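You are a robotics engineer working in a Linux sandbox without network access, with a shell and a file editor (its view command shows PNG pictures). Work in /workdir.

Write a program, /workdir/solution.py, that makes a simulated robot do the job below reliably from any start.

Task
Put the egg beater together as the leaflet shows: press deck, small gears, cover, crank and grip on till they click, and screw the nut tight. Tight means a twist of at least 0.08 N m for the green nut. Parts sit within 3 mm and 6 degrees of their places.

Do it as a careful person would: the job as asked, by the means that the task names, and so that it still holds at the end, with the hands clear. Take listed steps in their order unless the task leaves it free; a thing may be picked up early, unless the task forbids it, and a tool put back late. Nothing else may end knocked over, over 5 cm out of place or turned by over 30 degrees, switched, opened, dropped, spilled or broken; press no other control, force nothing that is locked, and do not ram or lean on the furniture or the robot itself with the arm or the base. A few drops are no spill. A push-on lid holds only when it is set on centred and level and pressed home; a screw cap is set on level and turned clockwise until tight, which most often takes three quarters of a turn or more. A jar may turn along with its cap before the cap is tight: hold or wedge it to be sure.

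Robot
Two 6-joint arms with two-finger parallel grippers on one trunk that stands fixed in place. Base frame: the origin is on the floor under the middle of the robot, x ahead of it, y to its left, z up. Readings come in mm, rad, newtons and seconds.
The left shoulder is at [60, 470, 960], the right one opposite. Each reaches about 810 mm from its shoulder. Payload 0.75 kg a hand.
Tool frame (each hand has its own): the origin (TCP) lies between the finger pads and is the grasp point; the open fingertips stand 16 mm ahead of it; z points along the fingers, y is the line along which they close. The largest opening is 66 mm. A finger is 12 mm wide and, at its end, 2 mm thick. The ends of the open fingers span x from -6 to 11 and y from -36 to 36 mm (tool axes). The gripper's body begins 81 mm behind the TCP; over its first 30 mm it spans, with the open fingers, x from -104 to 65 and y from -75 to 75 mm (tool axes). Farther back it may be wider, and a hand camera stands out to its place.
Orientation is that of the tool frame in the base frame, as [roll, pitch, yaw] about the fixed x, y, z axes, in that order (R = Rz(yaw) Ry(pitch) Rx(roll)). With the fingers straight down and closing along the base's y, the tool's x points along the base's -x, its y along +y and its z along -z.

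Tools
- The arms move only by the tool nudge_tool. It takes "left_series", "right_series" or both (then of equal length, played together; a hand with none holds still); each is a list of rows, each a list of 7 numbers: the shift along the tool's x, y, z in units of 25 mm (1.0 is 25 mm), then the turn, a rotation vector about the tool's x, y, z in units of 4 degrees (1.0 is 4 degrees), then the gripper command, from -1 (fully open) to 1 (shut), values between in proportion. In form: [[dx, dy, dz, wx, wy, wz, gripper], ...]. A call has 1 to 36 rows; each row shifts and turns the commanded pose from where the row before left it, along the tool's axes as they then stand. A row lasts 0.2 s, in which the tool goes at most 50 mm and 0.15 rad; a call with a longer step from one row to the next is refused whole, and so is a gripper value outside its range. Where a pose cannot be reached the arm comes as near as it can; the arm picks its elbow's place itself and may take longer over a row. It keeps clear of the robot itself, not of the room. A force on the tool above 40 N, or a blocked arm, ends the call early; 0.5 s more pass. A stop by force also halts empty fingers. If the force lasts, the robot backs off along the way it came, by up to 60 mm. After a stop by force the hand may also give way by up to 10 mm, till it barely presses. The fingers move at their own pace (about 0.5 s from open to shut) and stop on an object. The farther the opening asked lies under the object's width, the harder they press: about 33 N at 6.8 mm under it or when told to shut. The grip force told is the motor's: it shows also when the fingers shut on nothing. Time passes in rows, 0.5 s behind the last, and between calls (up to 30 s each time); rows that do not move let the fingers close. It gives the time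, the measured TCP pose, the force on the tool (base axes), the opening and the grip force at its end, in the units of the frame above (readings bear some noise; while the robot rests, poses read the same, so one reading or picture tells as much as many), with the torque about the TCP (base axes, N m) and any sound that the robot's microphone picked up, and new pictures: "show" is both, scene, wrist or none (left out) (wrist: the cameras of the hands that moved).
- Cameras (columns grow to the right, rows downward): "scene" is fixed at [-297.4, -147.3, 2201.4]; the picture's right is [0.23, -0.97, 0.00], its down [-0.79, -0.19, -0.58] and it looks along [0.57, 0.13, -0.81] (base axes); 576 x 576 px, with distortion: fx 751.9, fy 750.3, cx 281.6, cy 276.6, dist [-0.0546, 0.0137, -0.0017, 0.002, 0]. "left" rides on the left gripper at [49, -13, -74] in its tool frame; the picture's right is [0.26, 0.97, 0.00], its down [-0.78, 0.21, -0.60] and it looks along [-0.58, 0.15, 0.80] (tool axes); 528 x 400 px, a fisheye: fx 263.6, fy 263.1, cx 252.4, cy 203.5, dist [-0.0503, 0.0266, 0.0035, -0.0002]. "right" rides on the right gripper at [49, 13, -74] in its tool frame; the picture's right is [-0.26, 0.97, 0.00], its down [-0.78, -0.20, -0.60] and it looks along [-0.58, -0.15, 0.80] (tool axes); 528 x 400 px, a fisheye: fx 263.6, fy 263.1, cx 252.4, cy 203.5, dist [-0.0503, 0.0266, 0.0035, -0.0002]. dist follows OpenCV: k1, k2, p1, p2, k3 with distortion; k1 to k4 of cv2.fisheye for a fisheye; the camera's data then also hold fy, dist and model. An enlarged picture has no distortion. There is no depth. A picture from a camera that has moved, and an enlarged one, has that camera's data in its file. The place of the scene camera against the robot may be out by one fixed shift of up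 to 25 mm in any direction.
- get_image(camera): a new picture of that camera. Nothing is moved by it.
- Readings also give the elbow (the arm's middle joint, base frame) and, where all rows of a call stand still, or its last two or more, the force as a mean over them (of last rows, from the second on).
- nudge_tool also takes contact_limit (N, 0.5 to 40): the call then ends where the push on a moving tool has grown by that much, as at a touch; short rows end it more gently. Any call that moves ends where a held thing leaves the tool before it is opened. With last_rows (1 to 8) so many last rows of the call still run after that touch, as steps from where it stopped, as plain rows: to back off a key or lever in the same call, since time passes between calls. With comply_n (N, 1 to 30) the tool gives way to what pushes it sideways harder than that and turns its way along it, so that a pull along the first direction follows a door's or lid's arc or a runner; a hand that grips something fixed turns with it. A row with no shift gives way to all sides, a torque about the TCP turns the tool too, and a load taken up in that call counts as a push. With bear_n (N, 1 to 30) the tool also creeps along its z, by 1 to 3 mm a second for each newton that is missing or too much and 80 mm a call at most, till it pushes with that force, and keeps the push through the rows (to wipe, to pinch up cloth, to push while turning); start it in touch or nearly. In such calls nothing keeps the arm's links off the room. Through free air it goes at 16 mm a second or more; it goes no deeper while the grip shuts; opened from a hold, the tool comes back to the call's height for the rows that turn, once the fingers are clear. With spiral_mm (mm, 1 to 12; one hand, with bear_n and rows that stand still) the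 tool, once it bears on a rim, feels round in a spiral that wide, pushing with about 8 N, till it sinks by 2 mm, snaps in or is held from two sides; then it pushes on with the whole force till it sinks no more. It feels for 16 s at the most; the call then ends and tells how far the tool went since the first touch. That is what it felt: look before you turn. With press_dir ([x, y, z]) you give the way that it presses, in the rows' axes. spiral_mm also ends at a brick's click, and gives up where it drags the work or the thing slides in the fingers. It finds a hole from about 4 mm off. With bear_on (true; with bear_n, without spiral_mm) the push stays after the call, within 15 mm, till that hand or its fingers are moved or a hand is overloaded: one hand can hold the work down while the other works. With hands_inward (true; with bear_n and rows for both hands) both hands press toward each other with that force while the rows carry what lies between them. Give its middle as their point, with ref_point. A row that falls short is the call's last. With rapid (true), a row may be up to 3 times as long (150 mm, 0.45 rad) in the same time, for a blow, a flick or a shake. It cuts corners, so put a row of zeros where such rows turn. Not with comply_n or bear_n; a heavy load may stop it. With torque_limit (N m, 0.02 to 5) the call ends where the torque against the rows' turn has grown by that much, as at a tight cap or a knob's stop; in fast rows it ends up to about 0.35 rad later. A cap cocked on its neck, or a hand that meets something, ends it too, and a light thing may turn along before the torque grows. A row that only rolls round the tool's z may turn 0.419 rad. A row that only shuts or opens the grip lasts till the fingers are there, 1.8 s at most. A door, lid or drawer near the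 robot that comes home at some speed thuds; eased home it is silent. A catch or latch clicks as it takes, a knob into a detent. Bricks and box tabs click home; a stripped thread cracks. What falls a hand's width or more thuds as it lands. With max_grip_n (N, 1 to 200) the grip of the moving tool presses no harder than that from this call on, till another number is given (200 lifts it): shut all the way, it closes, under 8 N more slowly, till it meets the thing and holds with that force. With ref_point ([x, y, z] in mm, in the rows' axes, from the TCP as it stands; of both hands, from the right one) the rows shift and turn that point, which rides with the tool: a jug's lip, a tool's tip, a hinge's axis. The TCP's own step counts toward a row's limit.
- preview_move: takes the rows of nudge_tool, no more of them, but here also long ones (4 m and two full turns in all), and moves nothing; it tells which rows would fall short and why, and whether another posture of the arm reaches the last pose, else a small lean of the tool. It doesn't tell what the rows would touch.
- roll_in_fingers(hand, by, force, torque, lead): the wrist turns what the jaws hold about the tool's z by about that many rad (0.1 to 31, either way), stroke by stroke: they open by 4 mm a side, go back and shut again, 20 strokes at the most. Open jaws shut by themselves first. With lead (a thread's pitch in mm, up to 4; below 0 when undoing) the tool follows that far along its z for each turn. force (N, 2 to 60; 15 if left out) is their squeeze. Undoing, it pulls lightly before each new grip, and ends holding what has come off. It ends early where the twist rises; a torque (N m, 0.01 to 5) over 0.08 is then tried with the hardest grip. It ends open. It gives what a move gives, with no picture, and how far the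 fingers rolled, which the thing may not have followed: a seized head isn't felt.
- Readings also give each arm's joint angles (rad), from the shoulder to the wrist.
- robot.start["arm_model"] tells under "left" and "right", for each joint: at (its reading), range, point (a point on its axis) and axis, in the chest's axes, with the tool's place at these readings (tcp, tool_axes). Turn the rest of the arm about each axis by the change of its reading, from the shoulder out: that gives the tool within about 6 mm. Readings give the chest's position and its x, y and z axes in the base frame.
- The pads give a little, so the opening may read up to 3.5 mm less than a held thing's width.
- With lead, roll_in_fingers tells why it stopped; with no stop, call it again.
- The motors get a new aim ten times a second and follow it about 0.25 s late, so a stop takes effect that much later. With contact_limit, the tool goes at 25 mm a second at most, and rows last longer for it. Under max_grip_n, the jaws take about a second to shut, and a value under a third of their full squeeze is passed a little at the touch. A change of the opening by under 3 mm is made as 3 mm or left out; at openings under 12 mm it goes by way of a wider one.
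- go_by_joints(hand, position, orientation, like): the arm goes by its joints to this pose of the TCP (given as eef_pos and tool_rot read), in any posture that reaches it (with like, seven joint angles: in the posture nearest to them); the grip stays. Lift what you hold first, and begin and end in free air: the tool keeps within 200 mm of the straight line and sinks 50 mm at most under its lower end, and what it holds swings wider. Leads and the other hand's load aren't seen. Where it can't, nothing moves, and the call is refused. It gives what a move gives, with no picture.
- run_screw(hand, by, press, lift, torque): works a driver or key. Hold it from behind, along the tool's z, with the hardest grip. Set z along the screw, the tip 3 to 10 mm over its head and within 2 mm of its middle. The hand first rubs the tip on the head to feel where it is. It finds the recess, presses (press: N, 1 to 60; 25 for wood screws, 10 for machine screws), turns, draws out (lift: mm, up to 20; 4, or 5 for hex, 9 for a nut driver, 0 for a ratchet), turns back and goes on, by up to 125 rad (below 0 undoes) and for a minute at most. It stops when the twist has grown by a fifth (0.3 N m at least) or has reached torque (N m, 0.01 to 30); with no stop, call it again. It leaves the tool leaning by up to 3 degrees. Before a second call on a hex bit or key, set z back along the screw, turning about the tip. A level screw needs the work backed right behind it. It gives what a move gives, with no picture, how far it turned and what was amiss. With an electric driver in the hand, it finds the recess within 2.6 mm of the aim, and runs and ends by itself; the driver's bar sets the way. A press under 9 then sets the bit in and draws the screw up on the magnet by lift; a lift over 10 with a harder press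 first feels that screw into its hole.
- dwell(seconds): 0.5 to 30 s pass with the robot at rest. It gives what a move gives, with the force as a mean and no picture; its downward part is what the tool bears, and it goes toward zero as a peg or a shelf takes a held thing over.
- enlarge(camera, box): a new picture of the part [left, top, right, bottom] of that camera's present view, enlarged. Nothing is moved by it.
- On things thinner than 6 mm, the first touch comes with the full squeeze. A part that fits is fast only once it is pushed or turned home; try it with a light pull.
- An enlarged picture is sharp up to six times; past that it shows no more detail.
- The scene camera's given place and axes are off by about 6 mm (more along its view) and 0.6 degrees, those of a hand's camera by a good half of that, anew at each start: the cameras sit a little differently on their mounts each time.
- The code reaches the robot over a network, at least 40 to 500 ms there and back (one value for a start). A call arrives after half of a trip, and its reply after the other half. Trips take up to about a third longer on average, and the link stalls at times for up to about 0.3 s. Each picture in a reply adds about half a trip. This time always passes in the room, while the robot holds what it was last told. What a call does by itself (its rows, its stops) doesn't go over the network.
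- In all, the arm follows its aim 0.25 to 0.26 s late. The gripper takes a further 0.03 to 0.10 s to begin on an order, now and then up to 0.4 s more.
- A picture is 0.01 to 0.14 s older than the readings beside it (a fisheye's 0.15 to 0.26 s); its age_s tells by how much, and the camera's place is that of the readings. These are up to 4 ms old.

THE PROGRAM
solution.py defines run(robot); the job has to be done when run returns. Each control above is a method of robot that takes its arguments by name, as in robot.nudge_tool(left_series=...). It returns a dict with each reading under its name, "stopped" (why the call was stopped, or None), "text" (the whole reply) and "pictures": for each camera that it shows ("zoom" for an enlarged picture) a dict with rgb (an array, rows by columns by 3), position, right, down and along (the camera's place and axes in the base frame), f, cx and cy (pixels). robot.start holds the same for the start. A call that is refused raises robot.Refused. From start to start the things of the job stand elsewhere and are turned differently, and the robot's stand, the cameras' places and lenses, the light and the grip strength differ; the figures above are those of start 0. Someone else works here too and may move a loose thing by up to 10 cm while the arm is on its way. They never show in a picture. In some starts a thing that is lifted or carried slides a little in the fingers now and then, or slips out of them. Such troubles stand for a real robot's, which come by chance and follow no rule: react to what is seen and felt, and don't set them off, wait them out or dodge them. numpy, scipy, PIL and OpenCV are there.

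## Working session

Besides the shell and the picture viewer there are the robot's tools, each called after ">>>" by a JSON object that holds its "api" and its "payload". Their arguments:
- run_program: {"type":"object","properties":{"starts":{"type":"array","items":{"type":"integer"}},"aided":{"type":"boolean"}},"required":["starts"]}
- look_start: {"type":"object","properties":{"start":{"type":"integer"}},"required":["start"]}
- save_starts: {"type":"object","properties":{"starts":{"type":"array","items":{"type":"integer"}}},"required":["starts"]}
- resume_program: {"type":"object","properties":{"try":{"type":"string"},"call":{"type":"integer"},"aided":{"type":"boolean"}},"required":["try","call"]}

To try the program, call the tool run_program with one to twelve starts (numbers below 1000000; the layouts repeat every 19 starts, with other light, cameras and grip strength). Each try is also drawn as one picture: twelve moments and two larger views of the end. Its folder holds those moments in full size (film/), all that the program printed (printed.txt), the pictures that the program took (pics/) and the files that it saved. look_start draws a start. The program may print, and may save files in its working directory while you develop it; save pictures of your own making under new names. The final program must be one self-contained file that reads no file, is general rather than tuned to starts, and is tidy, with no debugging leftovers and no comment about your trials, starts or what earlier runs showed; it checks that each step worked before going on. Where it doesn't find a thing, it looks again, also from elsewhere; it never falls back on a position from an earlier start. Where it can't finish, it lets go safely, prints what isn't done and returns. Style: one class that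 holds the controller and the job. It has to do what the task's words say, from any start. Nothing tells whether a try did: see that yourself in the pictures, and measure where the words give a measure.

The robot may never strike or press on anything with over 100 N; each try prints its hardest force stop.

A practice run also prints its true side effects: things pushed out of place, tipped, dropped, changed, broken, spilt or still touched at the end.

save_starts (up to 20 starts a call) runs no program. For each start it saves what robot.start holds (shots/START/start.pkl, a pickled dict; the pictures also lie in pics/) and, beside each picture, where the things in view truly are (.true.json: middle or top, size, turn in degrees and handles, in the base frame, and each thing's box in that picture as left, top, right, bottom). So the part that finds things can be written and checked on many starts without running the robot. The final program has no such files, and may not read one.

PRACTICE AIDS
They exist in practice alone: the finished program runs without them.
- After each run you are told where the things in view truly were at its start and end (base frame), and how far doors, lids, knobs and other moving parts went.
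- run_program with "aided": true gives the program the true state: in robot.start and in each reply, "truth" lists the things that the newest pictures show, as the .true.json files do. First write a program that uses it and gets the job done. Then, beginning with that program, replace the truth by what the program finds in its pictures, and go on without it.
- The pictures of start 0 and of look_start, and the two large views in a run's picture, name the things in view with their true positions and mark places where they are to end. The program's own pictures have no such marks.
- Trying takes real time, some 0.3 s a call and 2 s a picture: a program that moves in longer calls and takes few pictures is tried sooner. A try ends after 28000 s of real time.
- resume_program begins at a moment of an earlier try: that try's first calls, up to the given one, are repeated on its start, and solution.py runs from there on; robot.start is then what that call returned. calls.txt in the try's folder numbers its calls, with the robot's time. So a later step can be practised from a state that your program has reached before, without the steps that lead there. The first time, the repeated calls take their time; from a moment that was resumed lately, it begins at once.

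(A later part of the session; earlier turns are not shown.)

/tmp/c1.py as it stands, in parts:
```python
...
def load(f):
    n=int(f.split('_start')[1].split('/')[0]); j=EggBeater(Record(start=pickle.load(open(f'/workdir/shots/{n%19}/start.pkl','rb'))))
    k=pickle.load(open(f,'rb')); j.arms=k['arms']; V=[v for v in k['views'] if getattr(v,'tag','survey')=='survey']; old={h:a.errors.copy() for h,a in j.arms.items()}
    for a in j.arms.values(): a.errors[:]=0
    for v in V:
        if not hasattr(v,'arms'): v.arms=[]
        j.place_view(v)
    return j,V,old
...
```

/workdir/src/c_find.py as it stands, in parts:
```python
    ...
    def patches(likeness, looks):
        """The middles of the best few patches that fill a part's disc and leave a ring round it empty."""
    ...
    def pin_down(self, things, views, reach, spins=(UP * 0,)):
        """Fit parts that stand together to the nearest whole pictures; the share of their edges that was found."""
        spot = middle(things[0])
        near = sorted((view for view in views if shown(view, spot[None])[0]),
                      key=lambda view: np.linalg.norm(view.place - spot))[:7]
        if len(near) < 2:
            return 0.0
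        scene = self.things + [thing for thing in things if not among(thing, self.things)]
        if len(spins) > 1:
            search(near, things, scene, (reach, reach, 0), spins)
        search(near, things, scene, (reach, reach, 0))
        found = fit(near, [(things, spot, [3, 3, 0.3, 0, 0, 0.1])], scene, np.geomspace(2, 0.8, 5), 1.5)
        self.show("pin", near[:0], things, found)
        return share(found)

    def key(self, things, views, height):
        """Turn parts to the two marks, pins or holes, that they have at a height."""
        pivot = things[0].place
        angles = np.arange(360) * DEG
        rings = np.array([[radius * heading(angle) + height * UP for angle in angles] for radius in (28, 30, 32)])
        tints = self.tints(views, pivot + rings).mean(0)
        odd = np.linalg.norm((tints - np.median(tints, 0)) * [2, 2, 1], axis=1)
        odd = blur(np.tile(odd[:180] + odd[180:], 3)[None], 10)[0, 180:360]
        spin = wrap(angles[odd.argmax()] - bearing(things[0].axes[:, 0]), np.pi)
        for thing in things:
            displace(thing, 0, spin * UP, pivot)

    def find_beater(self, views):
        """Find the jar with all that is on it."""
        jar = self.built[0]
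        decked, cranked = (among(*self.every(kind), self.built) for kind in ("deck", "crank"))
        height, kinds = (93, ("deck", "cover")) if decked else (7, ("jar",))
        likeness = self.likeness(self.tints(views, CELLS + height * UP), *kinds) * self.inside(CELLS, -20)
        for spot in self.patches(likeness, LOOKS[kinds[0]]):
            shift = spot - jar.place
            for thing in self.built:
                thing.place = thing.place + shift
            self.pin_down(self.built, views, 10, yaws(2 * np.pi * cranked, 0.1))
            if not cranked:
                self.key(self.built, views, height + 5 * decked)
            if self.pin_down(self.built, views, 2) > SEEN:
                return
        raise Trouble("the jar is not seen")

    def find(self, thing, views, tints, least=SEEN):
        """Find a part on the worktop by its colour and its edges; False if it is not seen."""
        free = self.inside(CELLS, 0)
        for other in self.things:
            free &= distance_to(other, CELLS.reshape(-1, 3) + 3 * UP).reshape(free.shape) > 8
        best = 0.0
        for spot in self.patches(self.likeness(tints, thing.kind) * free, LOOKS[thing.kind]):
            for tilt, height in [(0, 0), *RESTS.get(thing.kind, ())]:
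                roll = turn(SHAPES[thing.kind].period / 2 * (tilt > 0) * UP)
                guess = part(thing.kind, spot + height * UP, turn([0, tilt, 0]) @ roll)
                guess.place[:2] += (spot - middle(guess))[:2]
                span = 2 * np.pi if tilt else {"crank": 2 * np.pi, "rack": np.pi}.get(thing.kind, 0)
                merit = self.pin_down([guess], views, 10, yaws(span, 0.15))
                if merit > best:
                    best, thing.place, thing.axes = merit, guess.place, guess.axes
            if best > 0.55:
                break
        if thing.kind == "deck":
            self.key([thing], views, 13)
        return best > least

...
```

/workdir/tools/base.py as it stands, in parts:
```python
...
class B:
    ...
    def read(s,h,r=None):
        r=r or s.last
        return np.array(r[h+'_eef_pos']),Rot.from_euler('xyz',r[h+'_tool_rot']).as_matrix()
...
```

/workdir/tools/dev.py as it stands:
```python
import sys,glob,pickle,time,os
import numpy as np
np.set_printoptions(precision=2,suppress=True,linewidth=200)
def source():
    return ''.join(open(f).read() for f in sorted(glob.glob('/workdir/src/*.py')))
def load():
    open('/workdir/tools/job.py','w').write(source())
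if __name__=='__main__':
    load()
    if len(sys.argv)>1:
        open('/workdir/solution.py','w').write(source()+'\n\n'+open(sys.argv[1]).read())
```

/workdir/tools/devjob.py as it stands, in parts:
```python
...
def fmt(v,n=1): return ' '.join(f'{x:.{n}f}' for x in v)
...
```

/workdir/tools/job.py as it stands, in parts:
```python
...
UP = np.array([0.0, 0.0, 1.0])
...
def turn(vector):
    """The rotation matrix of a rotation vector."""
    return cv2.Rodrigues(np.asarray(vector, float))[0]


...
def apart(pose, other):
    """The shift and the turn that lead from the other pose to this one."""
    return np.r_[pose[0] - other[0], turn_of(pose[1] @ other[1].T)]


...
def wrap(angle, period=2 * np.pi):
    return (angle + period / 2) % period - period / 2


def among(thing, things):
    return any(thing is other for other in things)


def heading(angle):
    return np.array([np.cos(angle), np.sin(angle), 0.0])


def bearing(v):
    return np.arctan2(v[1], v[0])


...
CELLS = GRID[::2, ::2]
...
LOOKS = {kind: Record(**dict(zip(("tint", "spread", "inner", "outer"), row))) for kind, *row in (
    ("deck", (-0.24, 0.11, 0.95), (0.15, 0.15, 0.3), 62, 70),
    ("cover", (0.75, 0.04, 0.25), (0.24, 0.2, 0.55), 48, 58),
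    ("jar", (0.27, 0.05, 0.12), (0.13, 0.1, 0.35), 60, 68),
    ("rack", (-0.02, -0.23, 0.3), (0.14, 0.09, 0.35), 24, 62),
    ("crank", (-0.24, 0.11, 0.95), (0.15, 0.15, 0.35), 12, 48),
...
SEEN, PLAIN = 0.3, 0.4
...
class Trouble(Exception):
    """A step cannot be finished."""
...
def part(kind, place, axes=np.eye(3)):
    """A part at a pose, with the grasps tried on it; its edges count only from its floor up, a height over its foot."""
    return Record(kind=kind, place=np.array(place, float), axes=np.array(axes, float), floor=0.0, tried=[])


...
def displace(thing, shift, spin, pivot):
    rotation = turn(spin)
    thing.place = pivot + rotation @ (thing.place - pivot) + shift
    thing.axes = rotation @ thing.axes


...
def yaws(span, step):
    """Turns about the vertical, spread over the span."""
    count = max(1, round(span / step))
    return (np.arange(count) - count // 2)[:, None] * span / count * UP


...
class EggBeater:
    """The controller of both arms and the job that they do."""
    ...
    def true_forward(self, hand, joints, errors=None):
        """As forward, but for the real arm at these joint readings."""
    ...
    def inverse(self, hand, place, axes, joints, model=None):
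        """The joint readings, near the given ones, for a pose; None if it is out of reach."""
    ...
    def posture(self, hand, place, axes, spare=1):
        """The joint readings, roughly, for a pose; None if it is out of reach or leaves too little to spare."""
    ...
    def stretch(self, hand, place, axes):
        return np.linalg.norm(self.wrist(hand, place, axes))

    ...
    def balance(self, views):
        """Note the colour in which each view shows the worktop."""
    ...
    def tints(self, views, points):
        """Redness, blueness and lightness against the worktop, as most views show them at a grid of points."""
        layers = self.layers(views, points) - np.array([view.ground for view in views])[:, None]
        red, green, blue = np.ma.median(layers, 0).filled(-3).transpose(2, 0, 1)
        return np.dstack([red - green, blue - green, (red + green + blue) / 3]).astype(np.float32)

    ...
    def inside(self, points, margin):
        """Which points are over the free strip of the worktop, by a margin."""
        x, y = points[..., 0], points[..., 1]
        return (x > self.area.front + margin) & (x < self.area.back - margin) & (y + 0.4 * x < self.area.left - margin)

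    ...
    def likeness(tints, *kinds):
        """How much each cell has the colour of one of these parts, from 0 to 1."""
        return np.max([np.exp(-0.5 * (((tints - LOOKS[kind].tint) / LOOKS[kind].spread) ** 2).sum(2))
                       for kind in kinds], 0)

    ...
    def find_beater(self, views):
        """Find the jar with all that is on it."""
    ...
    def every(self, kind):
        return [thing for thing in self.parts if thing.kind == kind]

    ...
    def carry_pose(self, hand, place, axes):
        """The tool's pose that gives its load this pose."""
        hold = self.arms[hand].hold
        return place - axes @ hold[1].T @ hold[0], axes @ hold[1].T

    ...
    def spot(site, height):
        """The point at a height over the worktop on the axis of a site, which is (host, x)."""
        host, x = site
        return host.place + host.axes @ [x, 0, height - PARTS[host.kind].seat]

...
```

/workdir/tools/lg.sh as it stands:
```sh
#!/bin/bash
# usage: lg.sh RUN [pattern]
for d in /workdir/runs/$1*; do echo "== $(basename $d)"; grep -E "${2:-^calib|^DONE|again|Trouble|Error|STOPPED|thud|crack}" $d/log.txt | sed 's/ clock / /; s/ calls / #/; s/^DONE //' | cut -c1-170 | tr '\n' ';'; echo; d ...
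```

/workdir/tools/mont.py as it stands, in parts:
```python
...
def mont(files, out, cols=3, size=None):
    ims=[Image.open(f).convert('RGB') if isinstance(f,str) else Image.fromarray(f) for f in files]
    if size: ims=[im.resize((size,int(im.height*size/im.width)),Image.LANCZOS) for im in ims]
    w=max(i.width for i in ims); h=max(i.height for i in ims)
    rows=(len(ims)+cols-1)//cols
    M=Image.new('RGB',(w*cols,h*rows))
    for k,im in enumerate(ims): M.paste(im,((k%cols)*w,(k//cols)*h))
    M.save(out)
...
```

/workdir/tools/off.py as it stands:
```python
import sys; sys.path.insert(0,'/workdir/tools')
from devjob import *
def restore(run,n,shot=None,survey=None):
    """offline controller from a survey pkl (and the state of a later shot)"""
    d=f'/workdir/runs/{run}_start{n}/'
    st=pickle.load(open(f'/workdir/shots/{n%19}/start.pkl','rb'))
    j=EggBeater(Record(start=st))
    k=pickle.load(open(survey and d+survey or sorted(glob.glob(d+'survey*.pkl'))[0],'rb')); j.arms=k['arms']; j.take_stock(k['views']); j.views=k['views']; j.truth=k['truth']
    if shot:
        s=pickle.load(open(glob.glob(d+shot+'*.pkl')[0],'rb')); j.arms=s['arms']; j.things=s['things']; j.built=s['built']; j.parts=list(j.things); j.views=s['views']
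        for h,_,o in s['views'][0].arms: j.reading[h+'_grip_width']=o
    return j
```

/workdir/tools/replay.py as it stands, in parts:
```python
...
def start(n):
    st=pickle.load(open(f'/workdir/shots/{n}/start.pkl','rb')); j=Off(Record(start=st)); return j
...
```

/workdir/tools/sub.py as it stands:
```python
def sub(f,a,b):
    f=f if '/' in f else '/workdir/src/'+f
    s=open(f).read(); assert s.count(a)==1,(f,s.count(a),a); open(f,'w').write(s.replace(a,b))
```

>>> {"api": "run_program", "payload": {"starts": [5,8,16,18], "aided": true}}

```text
start 5: the program ran to its end; ended at 1609 s after 1214 calls; force stops 0; side effects: none; picture: runs/028_start5/film.png
truly, at the start (base frame, mm): beating jar middle [468.0, 81.0, 946.0], turned -163.0 degrees; beater whisk middle [296.0, 358.0, 968.0], turned -69.0 degrees; beater whisk middle [323.0, 287.0, 968.0], turned -69.0 degrees; drive gear middle [371.0, -268.0, 923.0], turned 130.0 degrees; gear deck middle [447.0, 277.0, 936.0], turned -97.0 degrees; small gear middle [472.0, -199.0, 909.0], turned 43.0 degrees; small gear middle [384.0, -206.0, 909.0], turned 44.0 degrees; gear cover middle [442.0, -105.0, 916.0], turned -111.0 degrees; crank arm middle [329.0, -52.0, 913.0], turned -114.0 degrees; crank grip middle [293.0, -178.0, 910.0], turned 149.0 degrees; green nut middle [301.0, 165.0, 908.0], turned -176.0 degrees; whisk rack middle [309.0, 322.0, 914.0], turned -69.0 degrees; back left burner knob middle [598.0, -492.0, 917.0], turned to 0.0 degrees (shut 0.0, open 180.0); oven mode dial middle [219.0, 70.0, 796.0], turned to 0.0 degrees (shut 0.0, open 270.0); oven temperature dial middle [219.0, -270.0, 796.0], turned to 0.0 degrees (shut 0.0, open 260.0); front left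 burner knob middle [658.0, -492.0, 917.0], turned to 0.0 degrees (shut 0.0, open 180.0)
truly, at the end (base frame, mm): beating jar middle [468.0, 82.0, 946.0], turned -163.0 degrees; beater whisk middle [439.0, 73.0, 963.0], turned -96.0 degrees; drive gear middle [468.0, 82.0, 1021.0], turned 153.0 degrees; gear deck middle [468.0, 82.0, 1020.0], turned -163.0 degrees; gear cover middle [468.0, 82.0, 1015.0], turned -112.0 degrees; crank arm middle [458.0, 61.0, 1046.0], turned -115.0 degrees; crank grip middle [445.0, 34.0, 1056.0], turned -107.0 degrees; green nut middle [468.0, 82.0, 1059.0], turned -148.0 degrees; whisk rack middle [309.0, 324.0, 914.0], turned -70.0 degrees; oven temperature dial middle [219.0, -270.0, 796.0], turned to 0.0 degrees (shut 0.0, open 260.0); leaflet middle [494.0, 575.0, 1033.0], turned -22.0 degrees; back left burner knob middle [598.0, -492.0, 917.0], turned to 0.0 degrees (shut 0.0, open 180.0)
truly, parts that move: back left burner knob turns from 0 (shut) to 180 (open) degrees: 0 at the start, 0 to 0 on the way, 0 at the end; oven mode dial turns from 0 (shut) to 270 (open) degrees: 0 at the start, 0 to 0 on the way, 0 at the end; oven temperature dial turns from 0 (shut) to 260 (open) degrees: 0 at the start, 0 to 0 on the way, 0 at the end; front left burner knob turns from 0 (shut) to 180 (open) degrees: 0 at the start, 0 to 0 on the way, 0 at the end; back middle burner knob turns from 0 (shut) to 180 (open) degrees: 0 at the start, 0 to 0 on the way, 0 at the end; oven door turns from 0 (shut) to 88 (open) degrees: -0 at the start, -0 to -0 on the way, -0 at the end

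start 8: the program ran to its end; ended at 1722 s after 1206 calls; force stops 0; side effects: none; picture: runs/028_start8/film.png
truly, at the start (base frame, mm): beating jar middle [399.0, 4.0, 946.0], turned -85.0 degrees; beater whisk middle [300.0, 258.0, 968.0], turned -90.0 degrees; beater whisk middle [300.0, 182.0, 968.0], turned -90.0 degrees; drive gear middle [283.0, 100.0, 923.0], turned 6.0 degrees; gear deck middle [417.0, 215.0, 936.0], turned -91.0 degrees; small gear middle [289.0, -361.0, 909.0], turned -179.0 degrees; small gear middle [262.0, -177.0, 909.0], turned -30.0 degrees; gear cover middle [453.0, -384.0, 916.0], turned -157.0 degrees; crank arm middle [334.0, -143.0, 913.0], turned -20.0 degrees; crank grip middle [435.0, -210.0, 910.0], turned -33.0 degrees; green nut middle [317.0, -283.0, 908.0], turned 25.0 degrees; whisk rack middle [300.0, 220.0, 914.0], turned -90.0 degrees; oven mode dial middle [219.0, -30.0, 796.0], turned to 0.0 degrees (shut 0.0, open 270.0); oven temperature dial middle [219.0, -370.0, 796.0], turned to 0.0 degrees (shut 0.0, open 260.0)
truly, at the end (base frame, mm): beating jar middle [399.0, 4.0, 946.0], turned -85.0 degrees; beater whisk middle [402.0, -25.0, 963.0], turned -110.0 degrees; beater whisk middle [396.0, 34.0, 963.0], turned -92.0 degrees; drive gear middle [399.0, 4.0, 1021.0], turned 0.0 degrees; gear deck middle [399.0, 4.0, 1020.0], turned -84.0 degrees; gear cover middle [399.0, 4.0, 1015.0], turned -126.0 degrees; crank arm middle [396.0, -19.0, 1046.0], turned -97.0 degrees; crank grip middle [392.0, -48.0, 1056.0], turned -113.0 degrees; green nut middle [399.0, 4.0, 1059.0], turned 53.0 degrees; whisk rack middle [300.0, 220.0, 914.0], turned -90.0 degrees; leaflet middle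 [498.0, 474.0, 1033.0], turned -23.0 degrees; oven temperature dial middle [219.0, -370.0, 796.0], turned to 0.0 degrees (shut 0.0, open 260.0)
truly, parts that move: oven mode dial turns from 0 (shut) to 270 (open) degrees: 0 at the start, 0 to 0 on the way, 0 at the end; oven temperature dial turns from 0 (shut) to 260 (open) degrees: 0 at the start, 0 to 0 on the way, 0 at the end; back left burner knob turns from 0 (shut) to 180 (open) degrees: 0 at the start, 0 to 0 on the way, 0 at the end; front left burner knob turns from 0 (shut) to 180 (open) degrees: 0 at the start, 0 to 0 on the way, 0 at the end; oven door turns from 0 (shut) to 88 (open) degrees: -0 at the start, -0 to -0 on the way, -0 at the end

start 16: the program ran to its end; ended at 1973 s after 1338 calls; force stops 0; side effects: none; picture: runs/028_start16/film.png
truly, at the start (base frame, mm): beating jar middle [502.0, 60.0, 946.0], turned -95.0 degrees; beater whisk middle [350.0, 237.0, 968.0], turned -88.0 degrees; beater whisk middle [352.0, 161.0, 968.0], turned -88.0 degrees; drive gear middle [480.0, -204.0, 923.0], turned 137.0 degrees; gear deck middle [496.0, 254.0, 936.0], turned -91.0 degrees; small gear middle [326.0, -144.0, 909.0], turned -129.0 degrees; small gear middle [394.0, -227.0, 909.0], turned 133.0 degrees; gear cover middle [424.0, -102.0, 916.0], turned -86.0 degrees; crank arm middle [303.0, -31.0, 913.0], turned 65.0 degrees; crank grip middle [456.0, -311.0, 910.0], turned 178.0 degrees; green nut middle [401.0, -299.0, 908.0], turned -71.0 degrees; whisk rack middle [351.0, 199.0, 914.0], turned -88.0 degrees; oven mode dial middle [269.0, 20.0, 796.0], turned to 0.0 degrees (shut 0.0, open 270.0); oven temperature dial middle [269.0, -320.0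, 796.0], turned to 0.0 degrees (shut 0.0, open 260.0)
truly, at the end (base frame, mm): beating jar middle [501.0, 60.0, 946.0], turned -95.0 degrees; beater whisk middle [499.0, 31.0, 963.0], turned -85.0 degrees; beater whisk middle [504.0, 90.0, 963.0], turned -81.0 degrees; drive gear middle [501.0, 60.0, 1021.0], turned 140.0 degrees; gear deck middle [501.0, 60.0, 1020.0], turned -95.0 degrees; gear cover middle [501.0, 60.0, 1015.0], turned -66.0 degrees; crank arm middle [499.0, 37.0, 1046.0], turned -96.0 degrees; crank grip middle [496.0, 8.0, 1056.0], turned -105.0 degrees; green nut middle [501.0, 60.0, 1059.0], turned 4.0 degrees; whisk rack middle [351.0, 201.0, 914.0], turned -89.0 degrees; oven temperature dial middle [269.0, -320.0, 796.0], turned to 0.0 degrees (shut 0.0, open 260.0); leaflet middle [551.0, 524.0, 1033.0], turned -23.0 degrees
truly, parts that move: oven mode dial turns from 0 (shut) to 270 (open) degrees: 0 at the start, 0 to 0 on the way, 0 at the end; oven temperature dial turns from 0 (shut) to 260 (open) degrees: 0 at the start, 0 to 0 on the way, 0 at the end; back left burner knob turns from 0 (shut) to 180 (open) degrees: 0 at the start, 0 to 0 on the way, 0 at the end; front left burner knob turns from 0 (shut) to 180 (open) degrees: 0 at the start, 0 to 0 on the way, 0 at the end; oven door turns from 0 (shut) to 88 (open) degrees: -0 at the start, -0 to -0 on the way, -0 at the end

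start 18: the program ran to its end; ended at 2062 s after 1276 calls; force stops 0; side effects: none; picture: runs/028_start18/film.png
truly, at the start (base frame, mm): beating jar middle [451.0, 10.0, 946.0], turned -100.0 degrees; beater whisk middle [285.0, 261.0, 968.0], turned -77.0 degrees; beater whisk middle [302.0, 187.0, 968.0], turned -77.0 degrees; drive gear middle [315.0, -207.0, 923.0], turned 75.0 degrees; gear deck middle [435.0, 185.0, 936.0], turned 8.0 degrees; small gear middle [510.0, -142.0, 909.0], turned -55.0 degrees; small gear middle [336.0, -283.0, 909.0], turned 17.0 degrees; gear cover middle [426.0, -168.0, 916.0], turned -92.0 degrees; crank arm middle [320.0, 44.0, 913.0], turned -150.0 degrees; crank grip middle [454.0, -341.0, 910.0], turned -163.0 degrees; green nut middle [304.0, -50.0, 908.0], turned -124.0 degrees; whisk rack middle [294.0, 224.0, 914.0], turned -77.0 degrees; oven mode dial middle [219.0, -30.0, 796.0], turned to 0.0 degrees (shut 0.0, open 270.0); oven temperature dial middle [219.0, -370.0, 796.0], turned to 0.0 degrees (shut 0.0, open 260.0); leaflet middle [495.0, 467.0, 1033.0], turned -19.0 degrees
truly, at the end (base frame, mm): beating jar middle [450.0, 11.0, 946.0], turned -100.0 degrees; beater whisk middle [445.0, -18.0, 963.0], turned -92.0 degrees; beater whisk middle [455.0, 41.0, 963.0], turned -79.0 degrees; drive gear middle [450.0, 11.0, 1021.0], turned 68.0 degrees; gear deck middle [450.0, 11.0, 1020.0], turned 82.0 degrees; gear cover middle [450.0, 11.0, 1015.0], turned -90.0 degrees; crank arm middle [445.0, -12.0, 1046.0], turned -103.0 degrees; crank grip middle [438.0, -40.0, 1056.0], turned -121.0 degrees; green nut middle [450.0, 11.0, 1059.0], turned -111.0 degrees; whisk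 rack middle [296.0, 227.0, 914.0], turned -79.0 degrees; leaflet middle [495.0, 467.0, 1033.0], turned -19.0 degrees; oven temperature dial middle [219.0, -370.0, 796.0], turned to 0.0 degrees (shut 0.0, open 260.0)
truly, parts that move: oven mode dial turns from 0 (shut) to 270 (open) degrees: 0 at the start, 0 to 0 on the way, 0 at the end; oven temperature dial turns from 0 (shut) to 260 (open) degrees: 0 at the start, 0 to 0 on the way, 0 at the end; back left burner knob turns from 0 (shut) to 180 (open) degrees: 0 at the start, 0 to 0 on the way, 0 at the end; front left burner knob turns from 0 (shut) to 180 (open) degrees: 0 at the start, 0 to 0 on the way, 0 at the end
```

```bash
cd /workdir; export OMP_NUM_THREADS=1; tools/lg.sh 028 'again|Error|STOPPED|thud|crack|Given|While|ENDED'; ls runs/028_start*/stage*.pkl | wc -l; for n in 5 8 16 18; do grep -c '^  sink' runs/028_start$n/log.txt; done; grep -A12 'PLAN gear' runs/028_start8/log.txt | grep -v sink | cut -c1-150 | head -40
```

```text
== 028_start16
the right hand cannot reach [ 506.   51. 1086.]; looking again;the right hand cannot reach [ 506.   50. 1086.]; looking again;the nut is not where it was; looking again;ENDED as planned;
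== 028_start18
the gear is not where it was; looking again;ENDED as planned;
== 028_start5
ENDED as planned;
== 028_start8
ENDED as planned;
44
156
156
151
152
PLAN gear left [ 50. -70.   0.] 32 -1.1
[515] s031_locate_gear 263.7 -178.7 900.0 tilt 0.0 0.0 yaw -0.3 found 632/732
took the gear: 12.9 wide
[533] s032_sight_gear 400.0 34.1 1029.7 tilt 0.3 0.1 yaw 19.8 found 538/628 299/463 264/356 649/819 44/64 68/124
[537] s033_sight_gear 399.0 32.9 1022.5 tilt 0.1 -0.1 yaw 20.2 found 557/640 288/418 284/461 686/832 41/62 72/124
--
PLAN gear right [35. 50.  0.] 32 -1.6
[631] s035_locate_gear 289.8 -361.1 899.4 tilt 0.0 0.0 yaw 7.8 found 585/729
took the gear: 12.9 wide
[648] s036_sight_gear 403.8 -24.8 1027.5 tilt -0.3 -0.2 yaw 11.3 found 450/559 215/293 324/427 473/619 36/64 31/64
[652] s037_sight_gear 403.3 -26.6 1022.5 tilt 0.2 -0.2 yaw 11.7 found 462/558 216/286 269/369 539/691 24/41 36/60
```

```bash
cd /workdir; grep -v 'sink\|_pin_\|TRUE' runs/028_start16/log.txt | grep -B7 -A5 'again' | cut -c1-170; grep -v 'sink\|_pin_\|TRUE' runs/028_start18/log.txt | grep -B3 -A5 'again' | cut -c1-170
```

```text
   SOUND 1000 heard: snap
[1005] s051_sight_grip 501.4 3.6 1040.3 tilt -1.1 -1.7 yaw 50.8 found 338/493 298/482 194/238 29/32 307/349 137/226
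home? [-0.1 -2.   0.3]
DONE grip clock 1435.8 calls 1005
PLAN nut right [50. 40.  0.] 15.300000000000011 -5.5
[1075] s052_locate_nut 401.0 -304.3 900.9 tilt 0.0 0.0 yaw -13.3 found 361/526
took the nut: 24.8 wide
the right hand cannot reach [ 506.   51. 1086.]; looking again
TROUBLE at call 1080 clock 1543.7
the right hand cannot reach [ 506.   50. 1086.]; looking again
TROUBLE at call 1115 clock 1590.1
PLAN nut left [ 45. -40.   0.] 15.300000000000011 -0.7
[1166] s057_locate_nut 386.0 75.2 899.1 tilt 0.0 0.0 yaw 17.9 found 12/508
the nut is not where it was; looking again
TROUBLE at call 1166 clock 1706.9
PLAN nut left [ 45. -70.   0.] 15.300000000000011 -0.7
[1235] s062_locate_nut 312.7 52.3 901.1 tilt 0.0 0.0 yaw -8.0 found 305/508
took the nut: 25.1 wide
[1250] s063_sight_nut 509.1 54.2 1068.3 tilt -0.3 0.3 yaw 32.8 found 254/443 42/114 399/571 586/932
DONE drive clock 716.9 calls 451
PLAN gear right [45. 20.  0.] 32 -1.1
[521] s031_locate_gear 337.4 -288.2 899.0 tilt 0.0 0.0 yaw -3.3 found 16/735
the gear is not where it was; looking again
TROUBLE at call 521 clock 835.8
PLAN gear right [40. 40.  0.] 32 -1.2
[590] s043_locate_gear 284.1 -265.6 898.6 tilt 0.0 0.0 yaw -3.6 found 611/728
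took the gear: 12.2 wide
[603] s044_sight_gear 449.2 -24.1 1026.7 tilt -0.1 0.4 yaw 13.1 found 472/552 423/572 385/517 783/994 42/64 35/63
```

```bash
cd /workdir; export OMP_NUM_THREADS=1; ls runs/028_start16/stage*; cat >> tools/off.py <<'E'

def stage(path):
    """offline controller as it stood at a stage survey"""
    n=int(path.split('_start')[1].split('/')[0]); st=pickle.load(open(f'/workdir/shots/{n%19}/start.pkl','rb'))
    j=EggBeater(Record(start=st)); vars(j).update(pickle.load(open(path,'rb'))); return j
E
cat > /tmp/a.py <<'E'
import sys; sys.path.insert(0,'/workdir/tools')
from off import *
j=stage(sorted(glob.glob('/workdir/runs/028_start16/stage*'))[9]); h='right'; a=j.arms[h]
print(a.load.kind,a.hold[0],np.round(a.errors[:6]/DEG,1),np.round(a.errors[6:12],3))
site=(j.every('deck')[0],0)
p,R=j.carry_pose(h,j.spot(site,166),a.goal.axes); print(p,j.stretch(h,p,R),j.posture(h,p,R,0),j.posture(h,p,R,1),a.limits.T)
q=j.posture(h,p,R,-2); print(q, apart((p,R),j.true_forward(h,q)[:2]),j.inverse(h,p,R,q))
print(np.linalg.norm(a.points[2]-a.shoulder)+np.linalg.norm(a.points[4]-a.points[2]))
E
python3 /tmp/a.py
```

```text
runs/028_start16/stage0156.pkl
runs/028_start16/stage0265.pkl
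runs/028_start16/stage0377.pkl
runs/028_start16/stage0493.pkl
runs/028_start16/stage0602.pkl
runs/028_start16/stage0718.pkl
runs/028_start16/stage0825.pkl
runs/028_start16/stage0961.pkl
runs/028_start16/stage1071.pkl
runs/028_start16/stage1115.pkl
runs/028_start16/stage1149.pkl
runs/028_start16/stage1231.pkl
runs/028_start16/stage1338.pkl
nut [11.92  0.01 16.78] [-1.4 -0.   0.1  2.3  0.  -0.1] [-0.   -0.   -0.    0.13 -1.84 -1.52]
[ 505.58   50.68 1086.35] 604.4416767923525 None None [[-3.05 -1.82  0.03 -3.05 -1.83 -3.05]
 [ 3.05  1.22  3.11  3.05  2.2   3.05]]
[ 0.79  0.87  0.33  0.36  1.16 -0.49] [ 0.21  0.56 -3.67 -0.    0.    0.  ] [ 0.79  0.88  0.33  0.36  1.16 -0.49]
605.8073643219673
```

```bash
cd /workdir; export OMP_NUM_THREADS=1; cat > tools/jarbench.py <<'E'
"""find_beater on stage surveys: jarbench.py GLOB [moved]"""
import sys; sys.path.insert(0,'/workdir/tools')
from off import *
rng=np.random.default_rng(1)
for f in sorted(glob.glob('/workdir/runs/'+sys.argv[1])):
    j=stage(f); jar=j.built[0]; p0,y0=jar.place.copy(),bearing(jar.axes[:,0]); top=j.built[-1]; t0=bearing(top.axes[:,0])
    if 'moved' in sys.argv:
        sh,sp=60*heading(rng.uniform(0,7)),rng.uniform(-1,1)*UP
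        for t in j.built: displace(t,sh,sp,p0)
    shares=[]; pd=j.pin_down
    def pin(*a,**k): r=pd(*a,**k); shares.append(r); return r
    j.pin_down=pin; t=time.time(); j.balance(j.views)
    try: j.find_beater(j.views); e=''
    except Trouble as x: e=str(x)
    print(f[-22:],f'{top.kind:6s}',len(j.views),'shift',fmt(jar.place-p0),'yaw %.1f'%(wrap(bearing(jar.axes[:,0])-y0,2*np.pi if len(j.built)>8 else np.pi)/DEG),'tilt',fmt(jar.axes[:2,2]/DEG),'shares',fmt(shares,2),'%.0fs'%(time.time()-t),e,flush=True)
E
(python3 tools/jarbench.py '028_start[58]/stage*' > /tmp/j1.txt &  python3 tools/jarbench.py '028_start1*/stage*' > /tmp/j2.txt; wait); cat /tmp/j1.txt /tmp/j2.txt
```

```text
8_start5/stage0192.pkl whisk  15 shift -2.3 0.7 1.3 yaw -1.5 tilt 0.6 -0.2 shares 0.62 0.63 4s 
8_start5/stage0306.pkl whisk  15 shift -0.1 -0.7 -0.4 yaw -0.7 tilt -0.7 0.2 shares 0.58 0.59 4s 
8_start5/stage0425.pkl deck   15 shift 0.8 -1.2 -0.5 yaw -0.1 tilt -0.9 -0.0 shares 0.79 0.79 4s 
8_start5/stage0541.pkl drive  15 shift 26.9 359.0 -2.2 yaw -19.6 tilt 1.2 -0.0 shares 0.21 0.20 0.21 0.18 0.25 0.25 5s the jar is not seen
8_start5/stage0656.pkl gear   15 shift 65.3 -534.4 -0.4 yaw -45.1 tilt 0.7 -0.8 shares 0.18 0.20 0.21 0.20 5s the jar is not seen
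8_start5/stage0767.pkl gear   15 shift 56.0 84.8 -1.1 yaw -4.0 tilt 1.3 0.3 shares 0.23 0.20 0.19 0.21 0.31 0.35 8s 
8_start5/stage0882.pkl cover  15 shift 0.1 -1.2 -0.3 yaw -19.4 tilt -1.2 -0.1 shares 0.78 0.78 5s 
8_start5/stage1001.pkl crank  15 shift 0.8 -0.4 -1.2 yaw -0.2 tilt -1.3 -0.5 shares 0.80 0.80 24s 
8_start5/stage1113.pkl grip   15 shift 0.1 -0.9 -0.7 yaw 0.1 tilt -1.3 -0.6 shares 0.76 0.77 27s 
8_start5/stage1214.pkl nut    15 shift 0.8 -1.0 -1.2 yaw 0.3 tilt -0.9 -1.0 shares 0.72 0.72 33s 
8_start8/stage0159.pkl whisk  15 shift -0.9 1.6 1.1 yaw -1.5 tilt -0.5 -0.5 shares 0.65 0.66 4s 
8_start8/stage0268.pkl whisk  15 shift 0.2 1.2 -0.5 yaw -1.3 tilt -0.5 -1.0 shares 0.60 0.59 4s 
8_start8/stage0382.pkl deck   15 shift 0.3 1.3 -0.3 yaw 0.2 tilt -0.5 -0.7 shares 0.74 0.75 4s 
8_start8/stage0511.pkl drive  15 shift 0.5 0.1 -0.5 yaw 0.9 tilt -0.7 -1.0 shares 0.67 0.68 4s 
8_start8/stage0627.pkl gear   15 shift -1.3 0.7 0.7 yaw -1.3 tilt -0.8 -0.6 shares 0.71 0.71 5s 
8_start8/stage0744.pkl gear   15 shift -0.1 0.2 0.0 yaw 2.1 tilt -0.5 -1.1 shares 0.66 0.63 5s 
8_start8/stage0856.pkl cover  15 shift 0.6 -0.1 0.1 yaw -19.4 tilt -1.0 -1.0 shares 0.76 0.77 5s 
8_start8/stage0967.pkl crank  15 shift 0.5 -0.1 0.1 yaw -0.3 tilt -0.4 -1.2 shares 0.79 0.77 22s 
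8_start8/stage1099.pkl grip   15 shift -0.9 -0.5 1.7 yaw -0.6 tilt -0.8 -1.6 shares 0.71 0.72 27s 
8_start8/stage1206.pkl nut    15 shift 0.9 0.7 -0.9 yaw 0.4 tilt -0.7 -1.4 shares 0.68 0.70 24s 
_start16/stage0156.pkl whisk  15 shift -1.1 0.5 1.7 yaw -1.7 tilt -0.4 -0.6 shares 0.60 0.59 4s 
_start16/stage0265.pkl whisk  15 shift 1.2 1.5 0.5 yaw -9.3 tilt -1.3 -0.7 shares 0.55 0.50 4s 
_start16/stage0377.pkl deck   15 shift 1.4 1.3 -0.7 yaw -0.1 tilt -0.6 -0.8 shares 0.68 0.68 4s 
_start16/stage0493.pkl drive  15 shift -1.5 0.9 -1.2 yaw 55.2 tilt 0.4 -1.1 shares 0.65 0.61 4s 
_start16/stage0602.pkl gear   15 shift -0.2 0.5 -0.8 yaw 0.4 tilt -0.8 -1.1 shares 0.30 0.29 0.59 0.64 6s 
_start16/stage0718.pkl gear   15 shift -33.8 7.5 0.1 yaw 70.6 tilt 0.4 -0.9 shares 0.28 0.26 0.29 0.26 0.18 0.18 7s the jar is not seen
_start16/stage0825.pkl cover  15 shift -0.7 -0.3 0.4 yaw 51.5 tilt 0.1 -1.1 shares 0.77 0.77 5s 
_start16/stage0961.pkl crank  15 shift 0.5 -0.9 0.3 yaw -0.9 tilt -0.8 -0.6 shares 0.77 0.77 25s 
_start16/stage1071.pkl grip   15 shift 0.2 -1.0 -0.3 yaw -0.0 tilt -0.9 -1.2 shares 0.70 0.71 27s 
_start16/stage1115.pkl grip   8 shift 0.4 -1.0 -0.2 yaw -1.5 tilt -1.0 -1.2 shares 0.69 0.71 21s 
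_start16/stage1149.pkl grip   8 shift -0.5 0.4 0.0 yaw 0.3 tilt -1.0 -1.2 shares 0.72 0.72 22s 
_start16/stage1231.pkl grip   15 shift 0.7 -0.5 0.1 yaw 1.2 tilt -0.9 -1.2 shares 0.70 0.72 30s 
_start16/stage1338.pkl nut    15 shift 1.0 -0.6 -0.3 yaw -0.2 tilt -0.6 -1.5 shares 0.71 0.71 35s 
_start18/stage0161.pkl whisk  15 shift -2.4 3.1 2.6 yaw -0.9 tilt -0.2 -0.4 shares 0.63 0.63 4s 
_start18/stage0270.pkl whisk  15 shift 0.2 0.4 0.4 yaw -1.2 tilt -0.6 0.4 shares 0.56 0.57 4s 
_start18/stage0388.pkl deck   15 shift 0.5 1.0 0.8 yaw 0.7 tilt -0.3 -0.7 shares 0.77 0.77 4s 
_start18/stage0517.pkl drive  15 shift -0.9 0.0 -0.5 yaw 52.9 tilt 0.4 -0.8 shares 0.72 0.69 4s 
_start18/stage0586.pkl drive  15 shift 0.2 -0.0 -0.7 yaw -0.0 tilt -0.4 -0.8 shares 0.72 0.71 3s 
_start18/stage0697.pkl gear   15 shift -0.2 -0.0 -0.7 yaw -0.4 tilt -0.6 -0.8 shares 0.71 0.71 5s 
_start18/stage0832.pkl gear   15 shift -1.0 0.8 1.0 yaw -0.4 tilt -0.5 -0.6 shares 0.70 0.71 4s 
_start18/stage0947.pkl cover  15 shift -0.3 -0.5 -0.6 yaw 25.0 tilt -0.0 -0.6 shares 0.75 0.75 4s 
_start18/stage1063.pkl crank  15 shift 0.9 -1.5 -0.7 yaw -1.0 tilt -0.4 -0.9 shares 0.79 0.79 22s 
_start18/stage1174.pkl grip   15 shift -0.5 -1.1 -0.1 yaw 0.5 tilt -0.5 -0.7 shares 0.77 0.77 30s 
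_start18/stage1276.pkl nut    15 shift 0.0 -0.7 -0.6 yaw -1.3 tilt -0.3 -1.7 shares 0.70 0.70 32s 
```

```bash
cd /workdir; export OMP_NUM_THREADS=1; cat > /tmp/b.py <<'E'
import sys; sys.path.insert(0,'/workdir/tools')
from off import *
ims=[]
for f in ['5/stage0541','5/stage0656','5/stage0767','16/stage0602','16/stage0718','18/stage0697']:
    j=stage('/workdir/runs/028_start'+f+'.pkl'); j.balance(j.views); T=j.tints(j.views,CELLS+93*UP)
    L=j.likeness(T,'deck','cover')*j.inside(CELLS,-20)
    rgb=np.clip(np.exp(np.dstack([T[...,0],0*T[...,0],T[...,1]])+T[...,2:])*70,0,255).astype(np.uint8)
    c=((j.built[0].place[:2]-CELLS[0,0,:2])/2).astype(int); sl=np.s_[max(0,c[0]-100):c[0]+100,c[1]-100:c[1]+100]
    ims+= [rgb[sl],np.dstack([(L[sl]*255).astype(np.uint8)]*3)]
    print(f,fmt(T[c[0]-28,c[1]],2),fmt(T[c[0],c[1]-28],2),fmt(T[c[0]+28,c[1]],2))
mont([cv2.resize(i,(320,320)) for i in ims],'/workdir/v/a.jpg',4)
E
python3 /tmp/b.py
```

```text
5/stage0541 -0.13 0.06 0.99 -0.12 0.06 0.93 -0.26 0.24 0.51
5/stage0656 -0.17 0.05 0.97 -0.17 0.04 0.84 -0.10 -0.01 0.69
5/stage0767 -0.13 0.05 0.98 -0.12 0.04 0.95 -0.03 0.02 0.65
16/stage0602 -0.24 0.15 0.93 -0.24 0.12 0.86 -0.20 0.13 0.59
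16/stage0718 -0.24 0.16 0.86 -0.25 0.14 0.85 -0.22 0.16 0.62
18/stage0697 -0.25 0.14 0.94 -0.06 -0.12 0.67 -0.17 0.01 0.83
```

View /workdir/v/a.jpg

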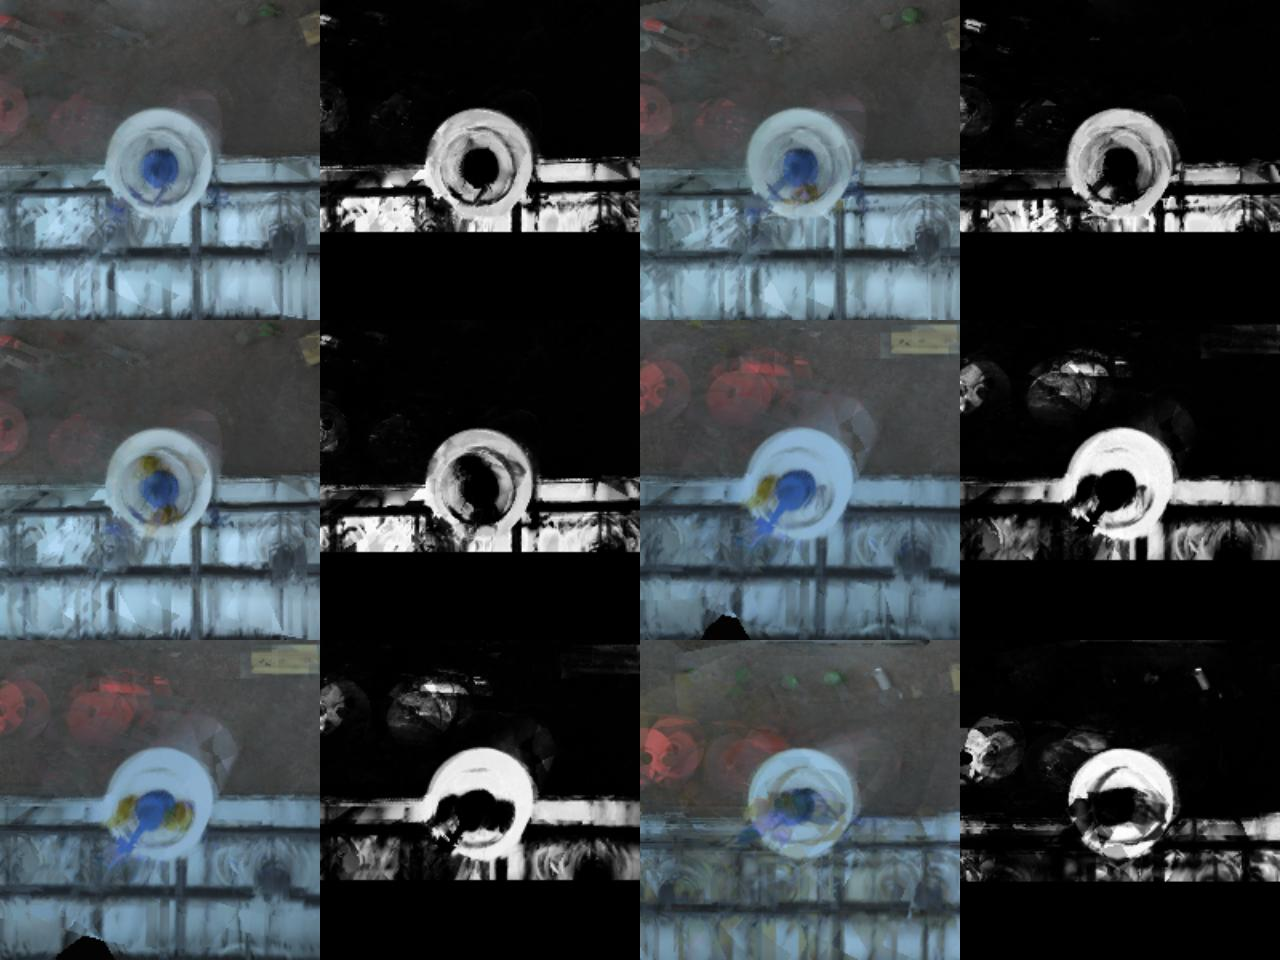

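```bash
cd /workdir; export OMP_NUM_THREADS=1; python3 - <<'E'
import sys,re; sys.path.insert(0,'tools')
from sub import sub
s=open('src/c_find.py').read()
i=s.index('    def find_beater'); j=s.index('    def find(self')
s=s[:i]+'''    def find_beater(self, views):
        """Find the jar with all that is on it: where it was, or else by the colour of its topmost broad part."""
        jar = self.built[0]
        kinds = [thing.kind for thing in self.built]
        kind, height = next(mark for mark in (("cover", 121), ("drive", 105), ("deck", 97), ("jar", 7))
                            if mark[0] in kinds)
        likeness = self.likeness(self.tints(views, CELLS + height * UP), kind) * self.inside(CELLS, -20)
        for spot in [jar.place, *self.patches(likeness, LOOKS[kind])]:
            moved = [Record(**vars(thing)) for thing in self.built]
            for thing in moved:
                thing.place = thing.place + spot - jar.place
            if self.pin_down(moved, views, 10) > SEEN:
                if kinds == ["jar"]:
                    self.key(moved[0], views, height)
                spins = yaws(2 * np.pi, 0.1) if "crank" in kinds else yaws(np.pi * (len(kinds) > 1), 0.05)
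                if self.pin_down(moved, views, 1.5, spins) > 1.5 * SEEN:
                    for thing, found in zip(self.built, moved):
                        thing.place, thing.axes = found.place, found.axes
                    return
        raise Trouble("the jar is not seen")

'''+s[j:]
open('src/c_find.py','w').write(s)
sub('c_find.py','''    def key(self, things, views, height):
        """Turn parts to the two marks, pins or holes, that they have at a height."""
        pivot = things[0].place
''','''    def key(self, thing, views, height):
        """Turn a part to the two marks, pins or holes, that it has at a height."""
''')
sub('c_find.py','pivot + rings','thing.place + rings')
sub('c_find.py','''        spin = wrap(angles[odd.argmax()] - bearing(things[0].axes[:, 0]), np.pi)
        for thing in things:
            displace(thing, 0, spin * UP, pivot)
''','''        thing.axes = turn(wrap(angles[odd.argmax()] - bearing(thing.axes[:, 0]), np.pi) * UP) @ thing.axes
''')
sub('c_find.py','self.key([thing], views, 13)','self.key(thing, views, 13)')
sub('c_find.py','''        scene = self.things + [thing for thing in things if not among(thing, self.things)]
''','''        scene = things + [thing for thing in self.things if thing.kind not in [other.kind for other in things]]
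''')
E
python3 tools/dev.py; (python3 tools/jarbench.py '028_start[58]/stage*' moved > /tmp/j1.txt &  python3 tools/jarbench.py '028_start1*/stage*' moved > /tmp/j2.txt; wait); cat /tmp/j1.txt /tmp/j2.txt
```

```text
8_start5/stage0192.pkl whisk  15 shift -2.3 0.6 1.2 yaw -1.2 tilt 0.6 -0.2 shares 0.11 0.43 0.63 10s 
8_start5/stage0306.pkl whisk  15 shift 0.2 -0.9 -0.4 yaw 0.9 tilt -0.7 0.2 shares 0.23 0.42 0.59 14s 
8_start5/stage0425.pkl deck   15 shift 0.8 -1.2 -0.5 yaw -0.1 tilt -0.9 -0.0 shares 0.13 0.80 0.79 13s 
8_start5/stage0541.pkl drive  15 shift 1.3 0.1 -1.6 yaw 0.4 tilt -1.1 -0.4 shares 0.25 0.75 0.79 16s 
8_start5/stage0656.pkl gear   15 shift 0.4 -1.7 0.2 yaw 0.1 tilt -1.1 0.0 shares 0.14 0.70 0.75 17s 
8_start5/stage0767.pkl gear   15 shift 0.2 -0.2 -0.9 yaw -1.3 tilt -1.3 -0.4 shares 0.23 0.78 0.79 19s 
8_start5/stage0882.pkl cover  15 shift -1.1 0.4 -0.4 yaw 47.1 tilt -0.4 -1.1 shares 0.15 0.78 0.79 21s 
8_start5/stage1001.pkl crank  15 shift 0.8 -0.4 -1.2 yaw -0.2 tilt -1.3 -0.5 shares 0.13 0.79 0.80 23s 
8_start5/stage1113.pkl grip   15 shift 0.2 -0.9 -0.8 yaw 0.2 tilt -1.3 -0.6 shares 0.19 0.70 0.77 26s 
8_start5/stage1214.pkl nut    15 shift 0.9 -1.1 -1.2 yaw 0.1 tilt -0.9 -1.0 shares 0.15 0.65 0.72 28s 
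8_start8/stage0159.pkl whisk  15 shift -1.0 1.5 1.4 yaw -1.0 tilt -0.5 -0.5 shares 0.13 0.50 0.66 10s 
8_start8/stage0268.pkl whisk  15 shift 0.0 1.1 -0.5 yaw -0.6 tilt -0.5 -1.0 shares 0.14 0.38 0.60 14s 
8_start8/stage0382.pkl deck   15 shift 0.2 1.3 -0.4 yaw 0.0 tilt -0.5 -0.7 shares 0.19 0.66 0.74 12s 
8_start8/stage0511.pkl drive  15 shift 0.5 0.0 -0.5 yaw 1.2 tilt -0.7 -1.0 shares 0.13 0.65 0.68 11s 
8_start8/stage0627.pkl gear   15 shift -1.3 0.5 0.5 yaw -1.5 tilt -0.8 -0.6 shares 0.17 0.65 0.71 14s 
8_start8/stage0744.pkl gear   15 shift -0.1 0.1 0.0 yaw 0.5 tilt -0.5 -1.0 shares 0.14 0.62 0.66 13s 
8_start8/stage0856.pkl cover  15 shift -0.9 -0.0 -0.3 yaw 28.5 tilt 0.1 -1.4 shares 0.15 0.76 0.76 15s 
8_start8/stage0967.pkl crank  15 shift 0.5 -0.1 0.0 yaw -0.3 tilt -0.4 -1.2 shares 0.14 0.65 0.77 19s 
8_start8/stage1099.pkl grip   15 shift -1.2 -0.7 1.4 yaw -0.5 tilt -0.8 -1.6 shares 0.19 0.71 0.72 22s 
8_start8/stage1206.pkl nut    15 shift 1.1 0.3 -1.2 yaw 0.2 tilt -0.7 -1.4 shares 0.12 0.66 0.70 23s 
_start16/stage0156.pkl whisk  15 shift -1.0 0.4 1.7 yaw -2.5 tilt -0.4 -0.6 shares 0.17 0.44 0.59 10s 
_start16/stage0265.pkl whisk  15 shift 0.3 1.4 0.7 yaw 0.3 tilt -1.2 -0.9 shares 0.23 0.35 0.55 14s 
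_start16/stage0377.pkl deck   15 shift 1.3 1.3 -0.7 yaw 0.5 tilt -0.6 -0.8 shares 0.15 0.64 0.68 13s 
_start16/stage0493.pkl drive  15 shift 0.1 0.7 -1.2 yaw -1.0 tilt -0.7 -1.0 shares 0.29 0.63 0.66 16s 
_start16/stage0602.pkl gear   15 shift -1.5 1.1 -0.8 yaw 1.8 tilt -0.8 -1.1 shares 0.16 0.61 0.64 17s 
_start16/stage0718.pkl gear   15 shift 0.2 -0.4 0.2 yaw 0.8 tilt -0.7 -0.6 shares 0.23 0.64 0.65 19s 
_start16/stage0825.pkl cover  15 shift 1.1 -1.8 0.3 yaw -41.5 tilt -1.1 -0.1 shares 0.18 0.78 0.77 21s 
_start16/stage0961.pkl crank  15 shift 0.5 -0.9 0.3 yaw -0.9 tilt -0.8 -0.6 shares 0.17 0.72 0.77 23s 
_start16/stage1071.pkl grip   15 shift 0.1 -1.0 -0.2 yaw -0.1 tilt -0.9 -1.2 shares 0.20 0.63 0.70 25s 
_start16/stage1115.pkl grip   8 shift 0.4 -1.0 -0.3 yaw -1.5 tilt -1.0 -1.2 shares 0.20 0.64 0.70 18s 
_start16/stage1149.pkl grip   8 shift -0.3 0.4 -0.1 yaw 0.2 tilt -1.0 -1.2 shares 0.27 0.65 0.72 18s 
_start16/stage1231.pkl grip   15 shift -58.1 -15.1 0.0 yaw 55.1 tilt 0.4 -1.5 shares 0.19 0.24 6s the jar is not seen
_start16/stage1338.pkl nut    15 shift 1.0 -0.7 -0.4 yaw -0.2 tilt -0.6 -1.5 shares 0.22 0.64 0.71 27s 
_start18/stage0161.pkl whisk  15 shift -2.4 3.0 2.6 yaw -1.4 tilt -0.2 -0.4 shares 0.13 0.50 0.63 10s 
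_start18/stage0270.pkl whisk  15 shift 0.1 0.8 0.6 yaw 0.7 tilt -0.6 0.4 shares 0.18 0.39 0.58 12s 
_start18/stage0388.pkl deck   15 shift 0.5 1.0 0.8 yaw 0.8 tilt -0.3 -0.7 shares 0.10 0.72 0.77 11s 
_start18/stage0517.pkl drive  15 shift 0.4 0.4 -0.9 yaw 0.1 tilt -0.4 -0.8 shares 0.16 0.69 0.72 13s 
_start18/stage0586.pkl drive  15 shift -0.2 -0.0 -0.9 yaw -0.1 tilt -0.4 -0.8 shares 0.16 0.68 0.72 13s 
_start18/stage0697.pkl gear   15 shift -0.2 -0.0 -0.7 yaw -0.4 tilt -0.6 -0.8 shares 0.24 0.71 0.71 14s 
_start18/stage0832.pkl gear   15 shift -1.0 0.7 1.0 yaw -0.4 tilt -0.5 -0.6 shares 0.14 0.65 0.71 15s 
_start18/stage0947.pkl cover  15 shift -0.8 -0.7 -0.8 yaw 71.4 tilt 0.4 -0.5 shares 0.16 0.75 0.75 19s 
_start18/stage1063.pkl crank  15 shift 0.9 -1.5 -0.7 yaw -1.0 tilt -0.4 -0.9 shares 0.15 0.70 0.79 14s 
_start18/stage1174.pkl grip   15 shift -0.4 -1.2 -0.0 yaw 0.5 tilt -0.5 -0.7 shares 0.22 0.78 0.77 16s 
_start18/stage1276.pkl nut    15 shift 0.0 -0.7 -0.6 yaw -1.2 tilt -0.3 -1.7 shares 0.11 0.63 0.70 17s 
```

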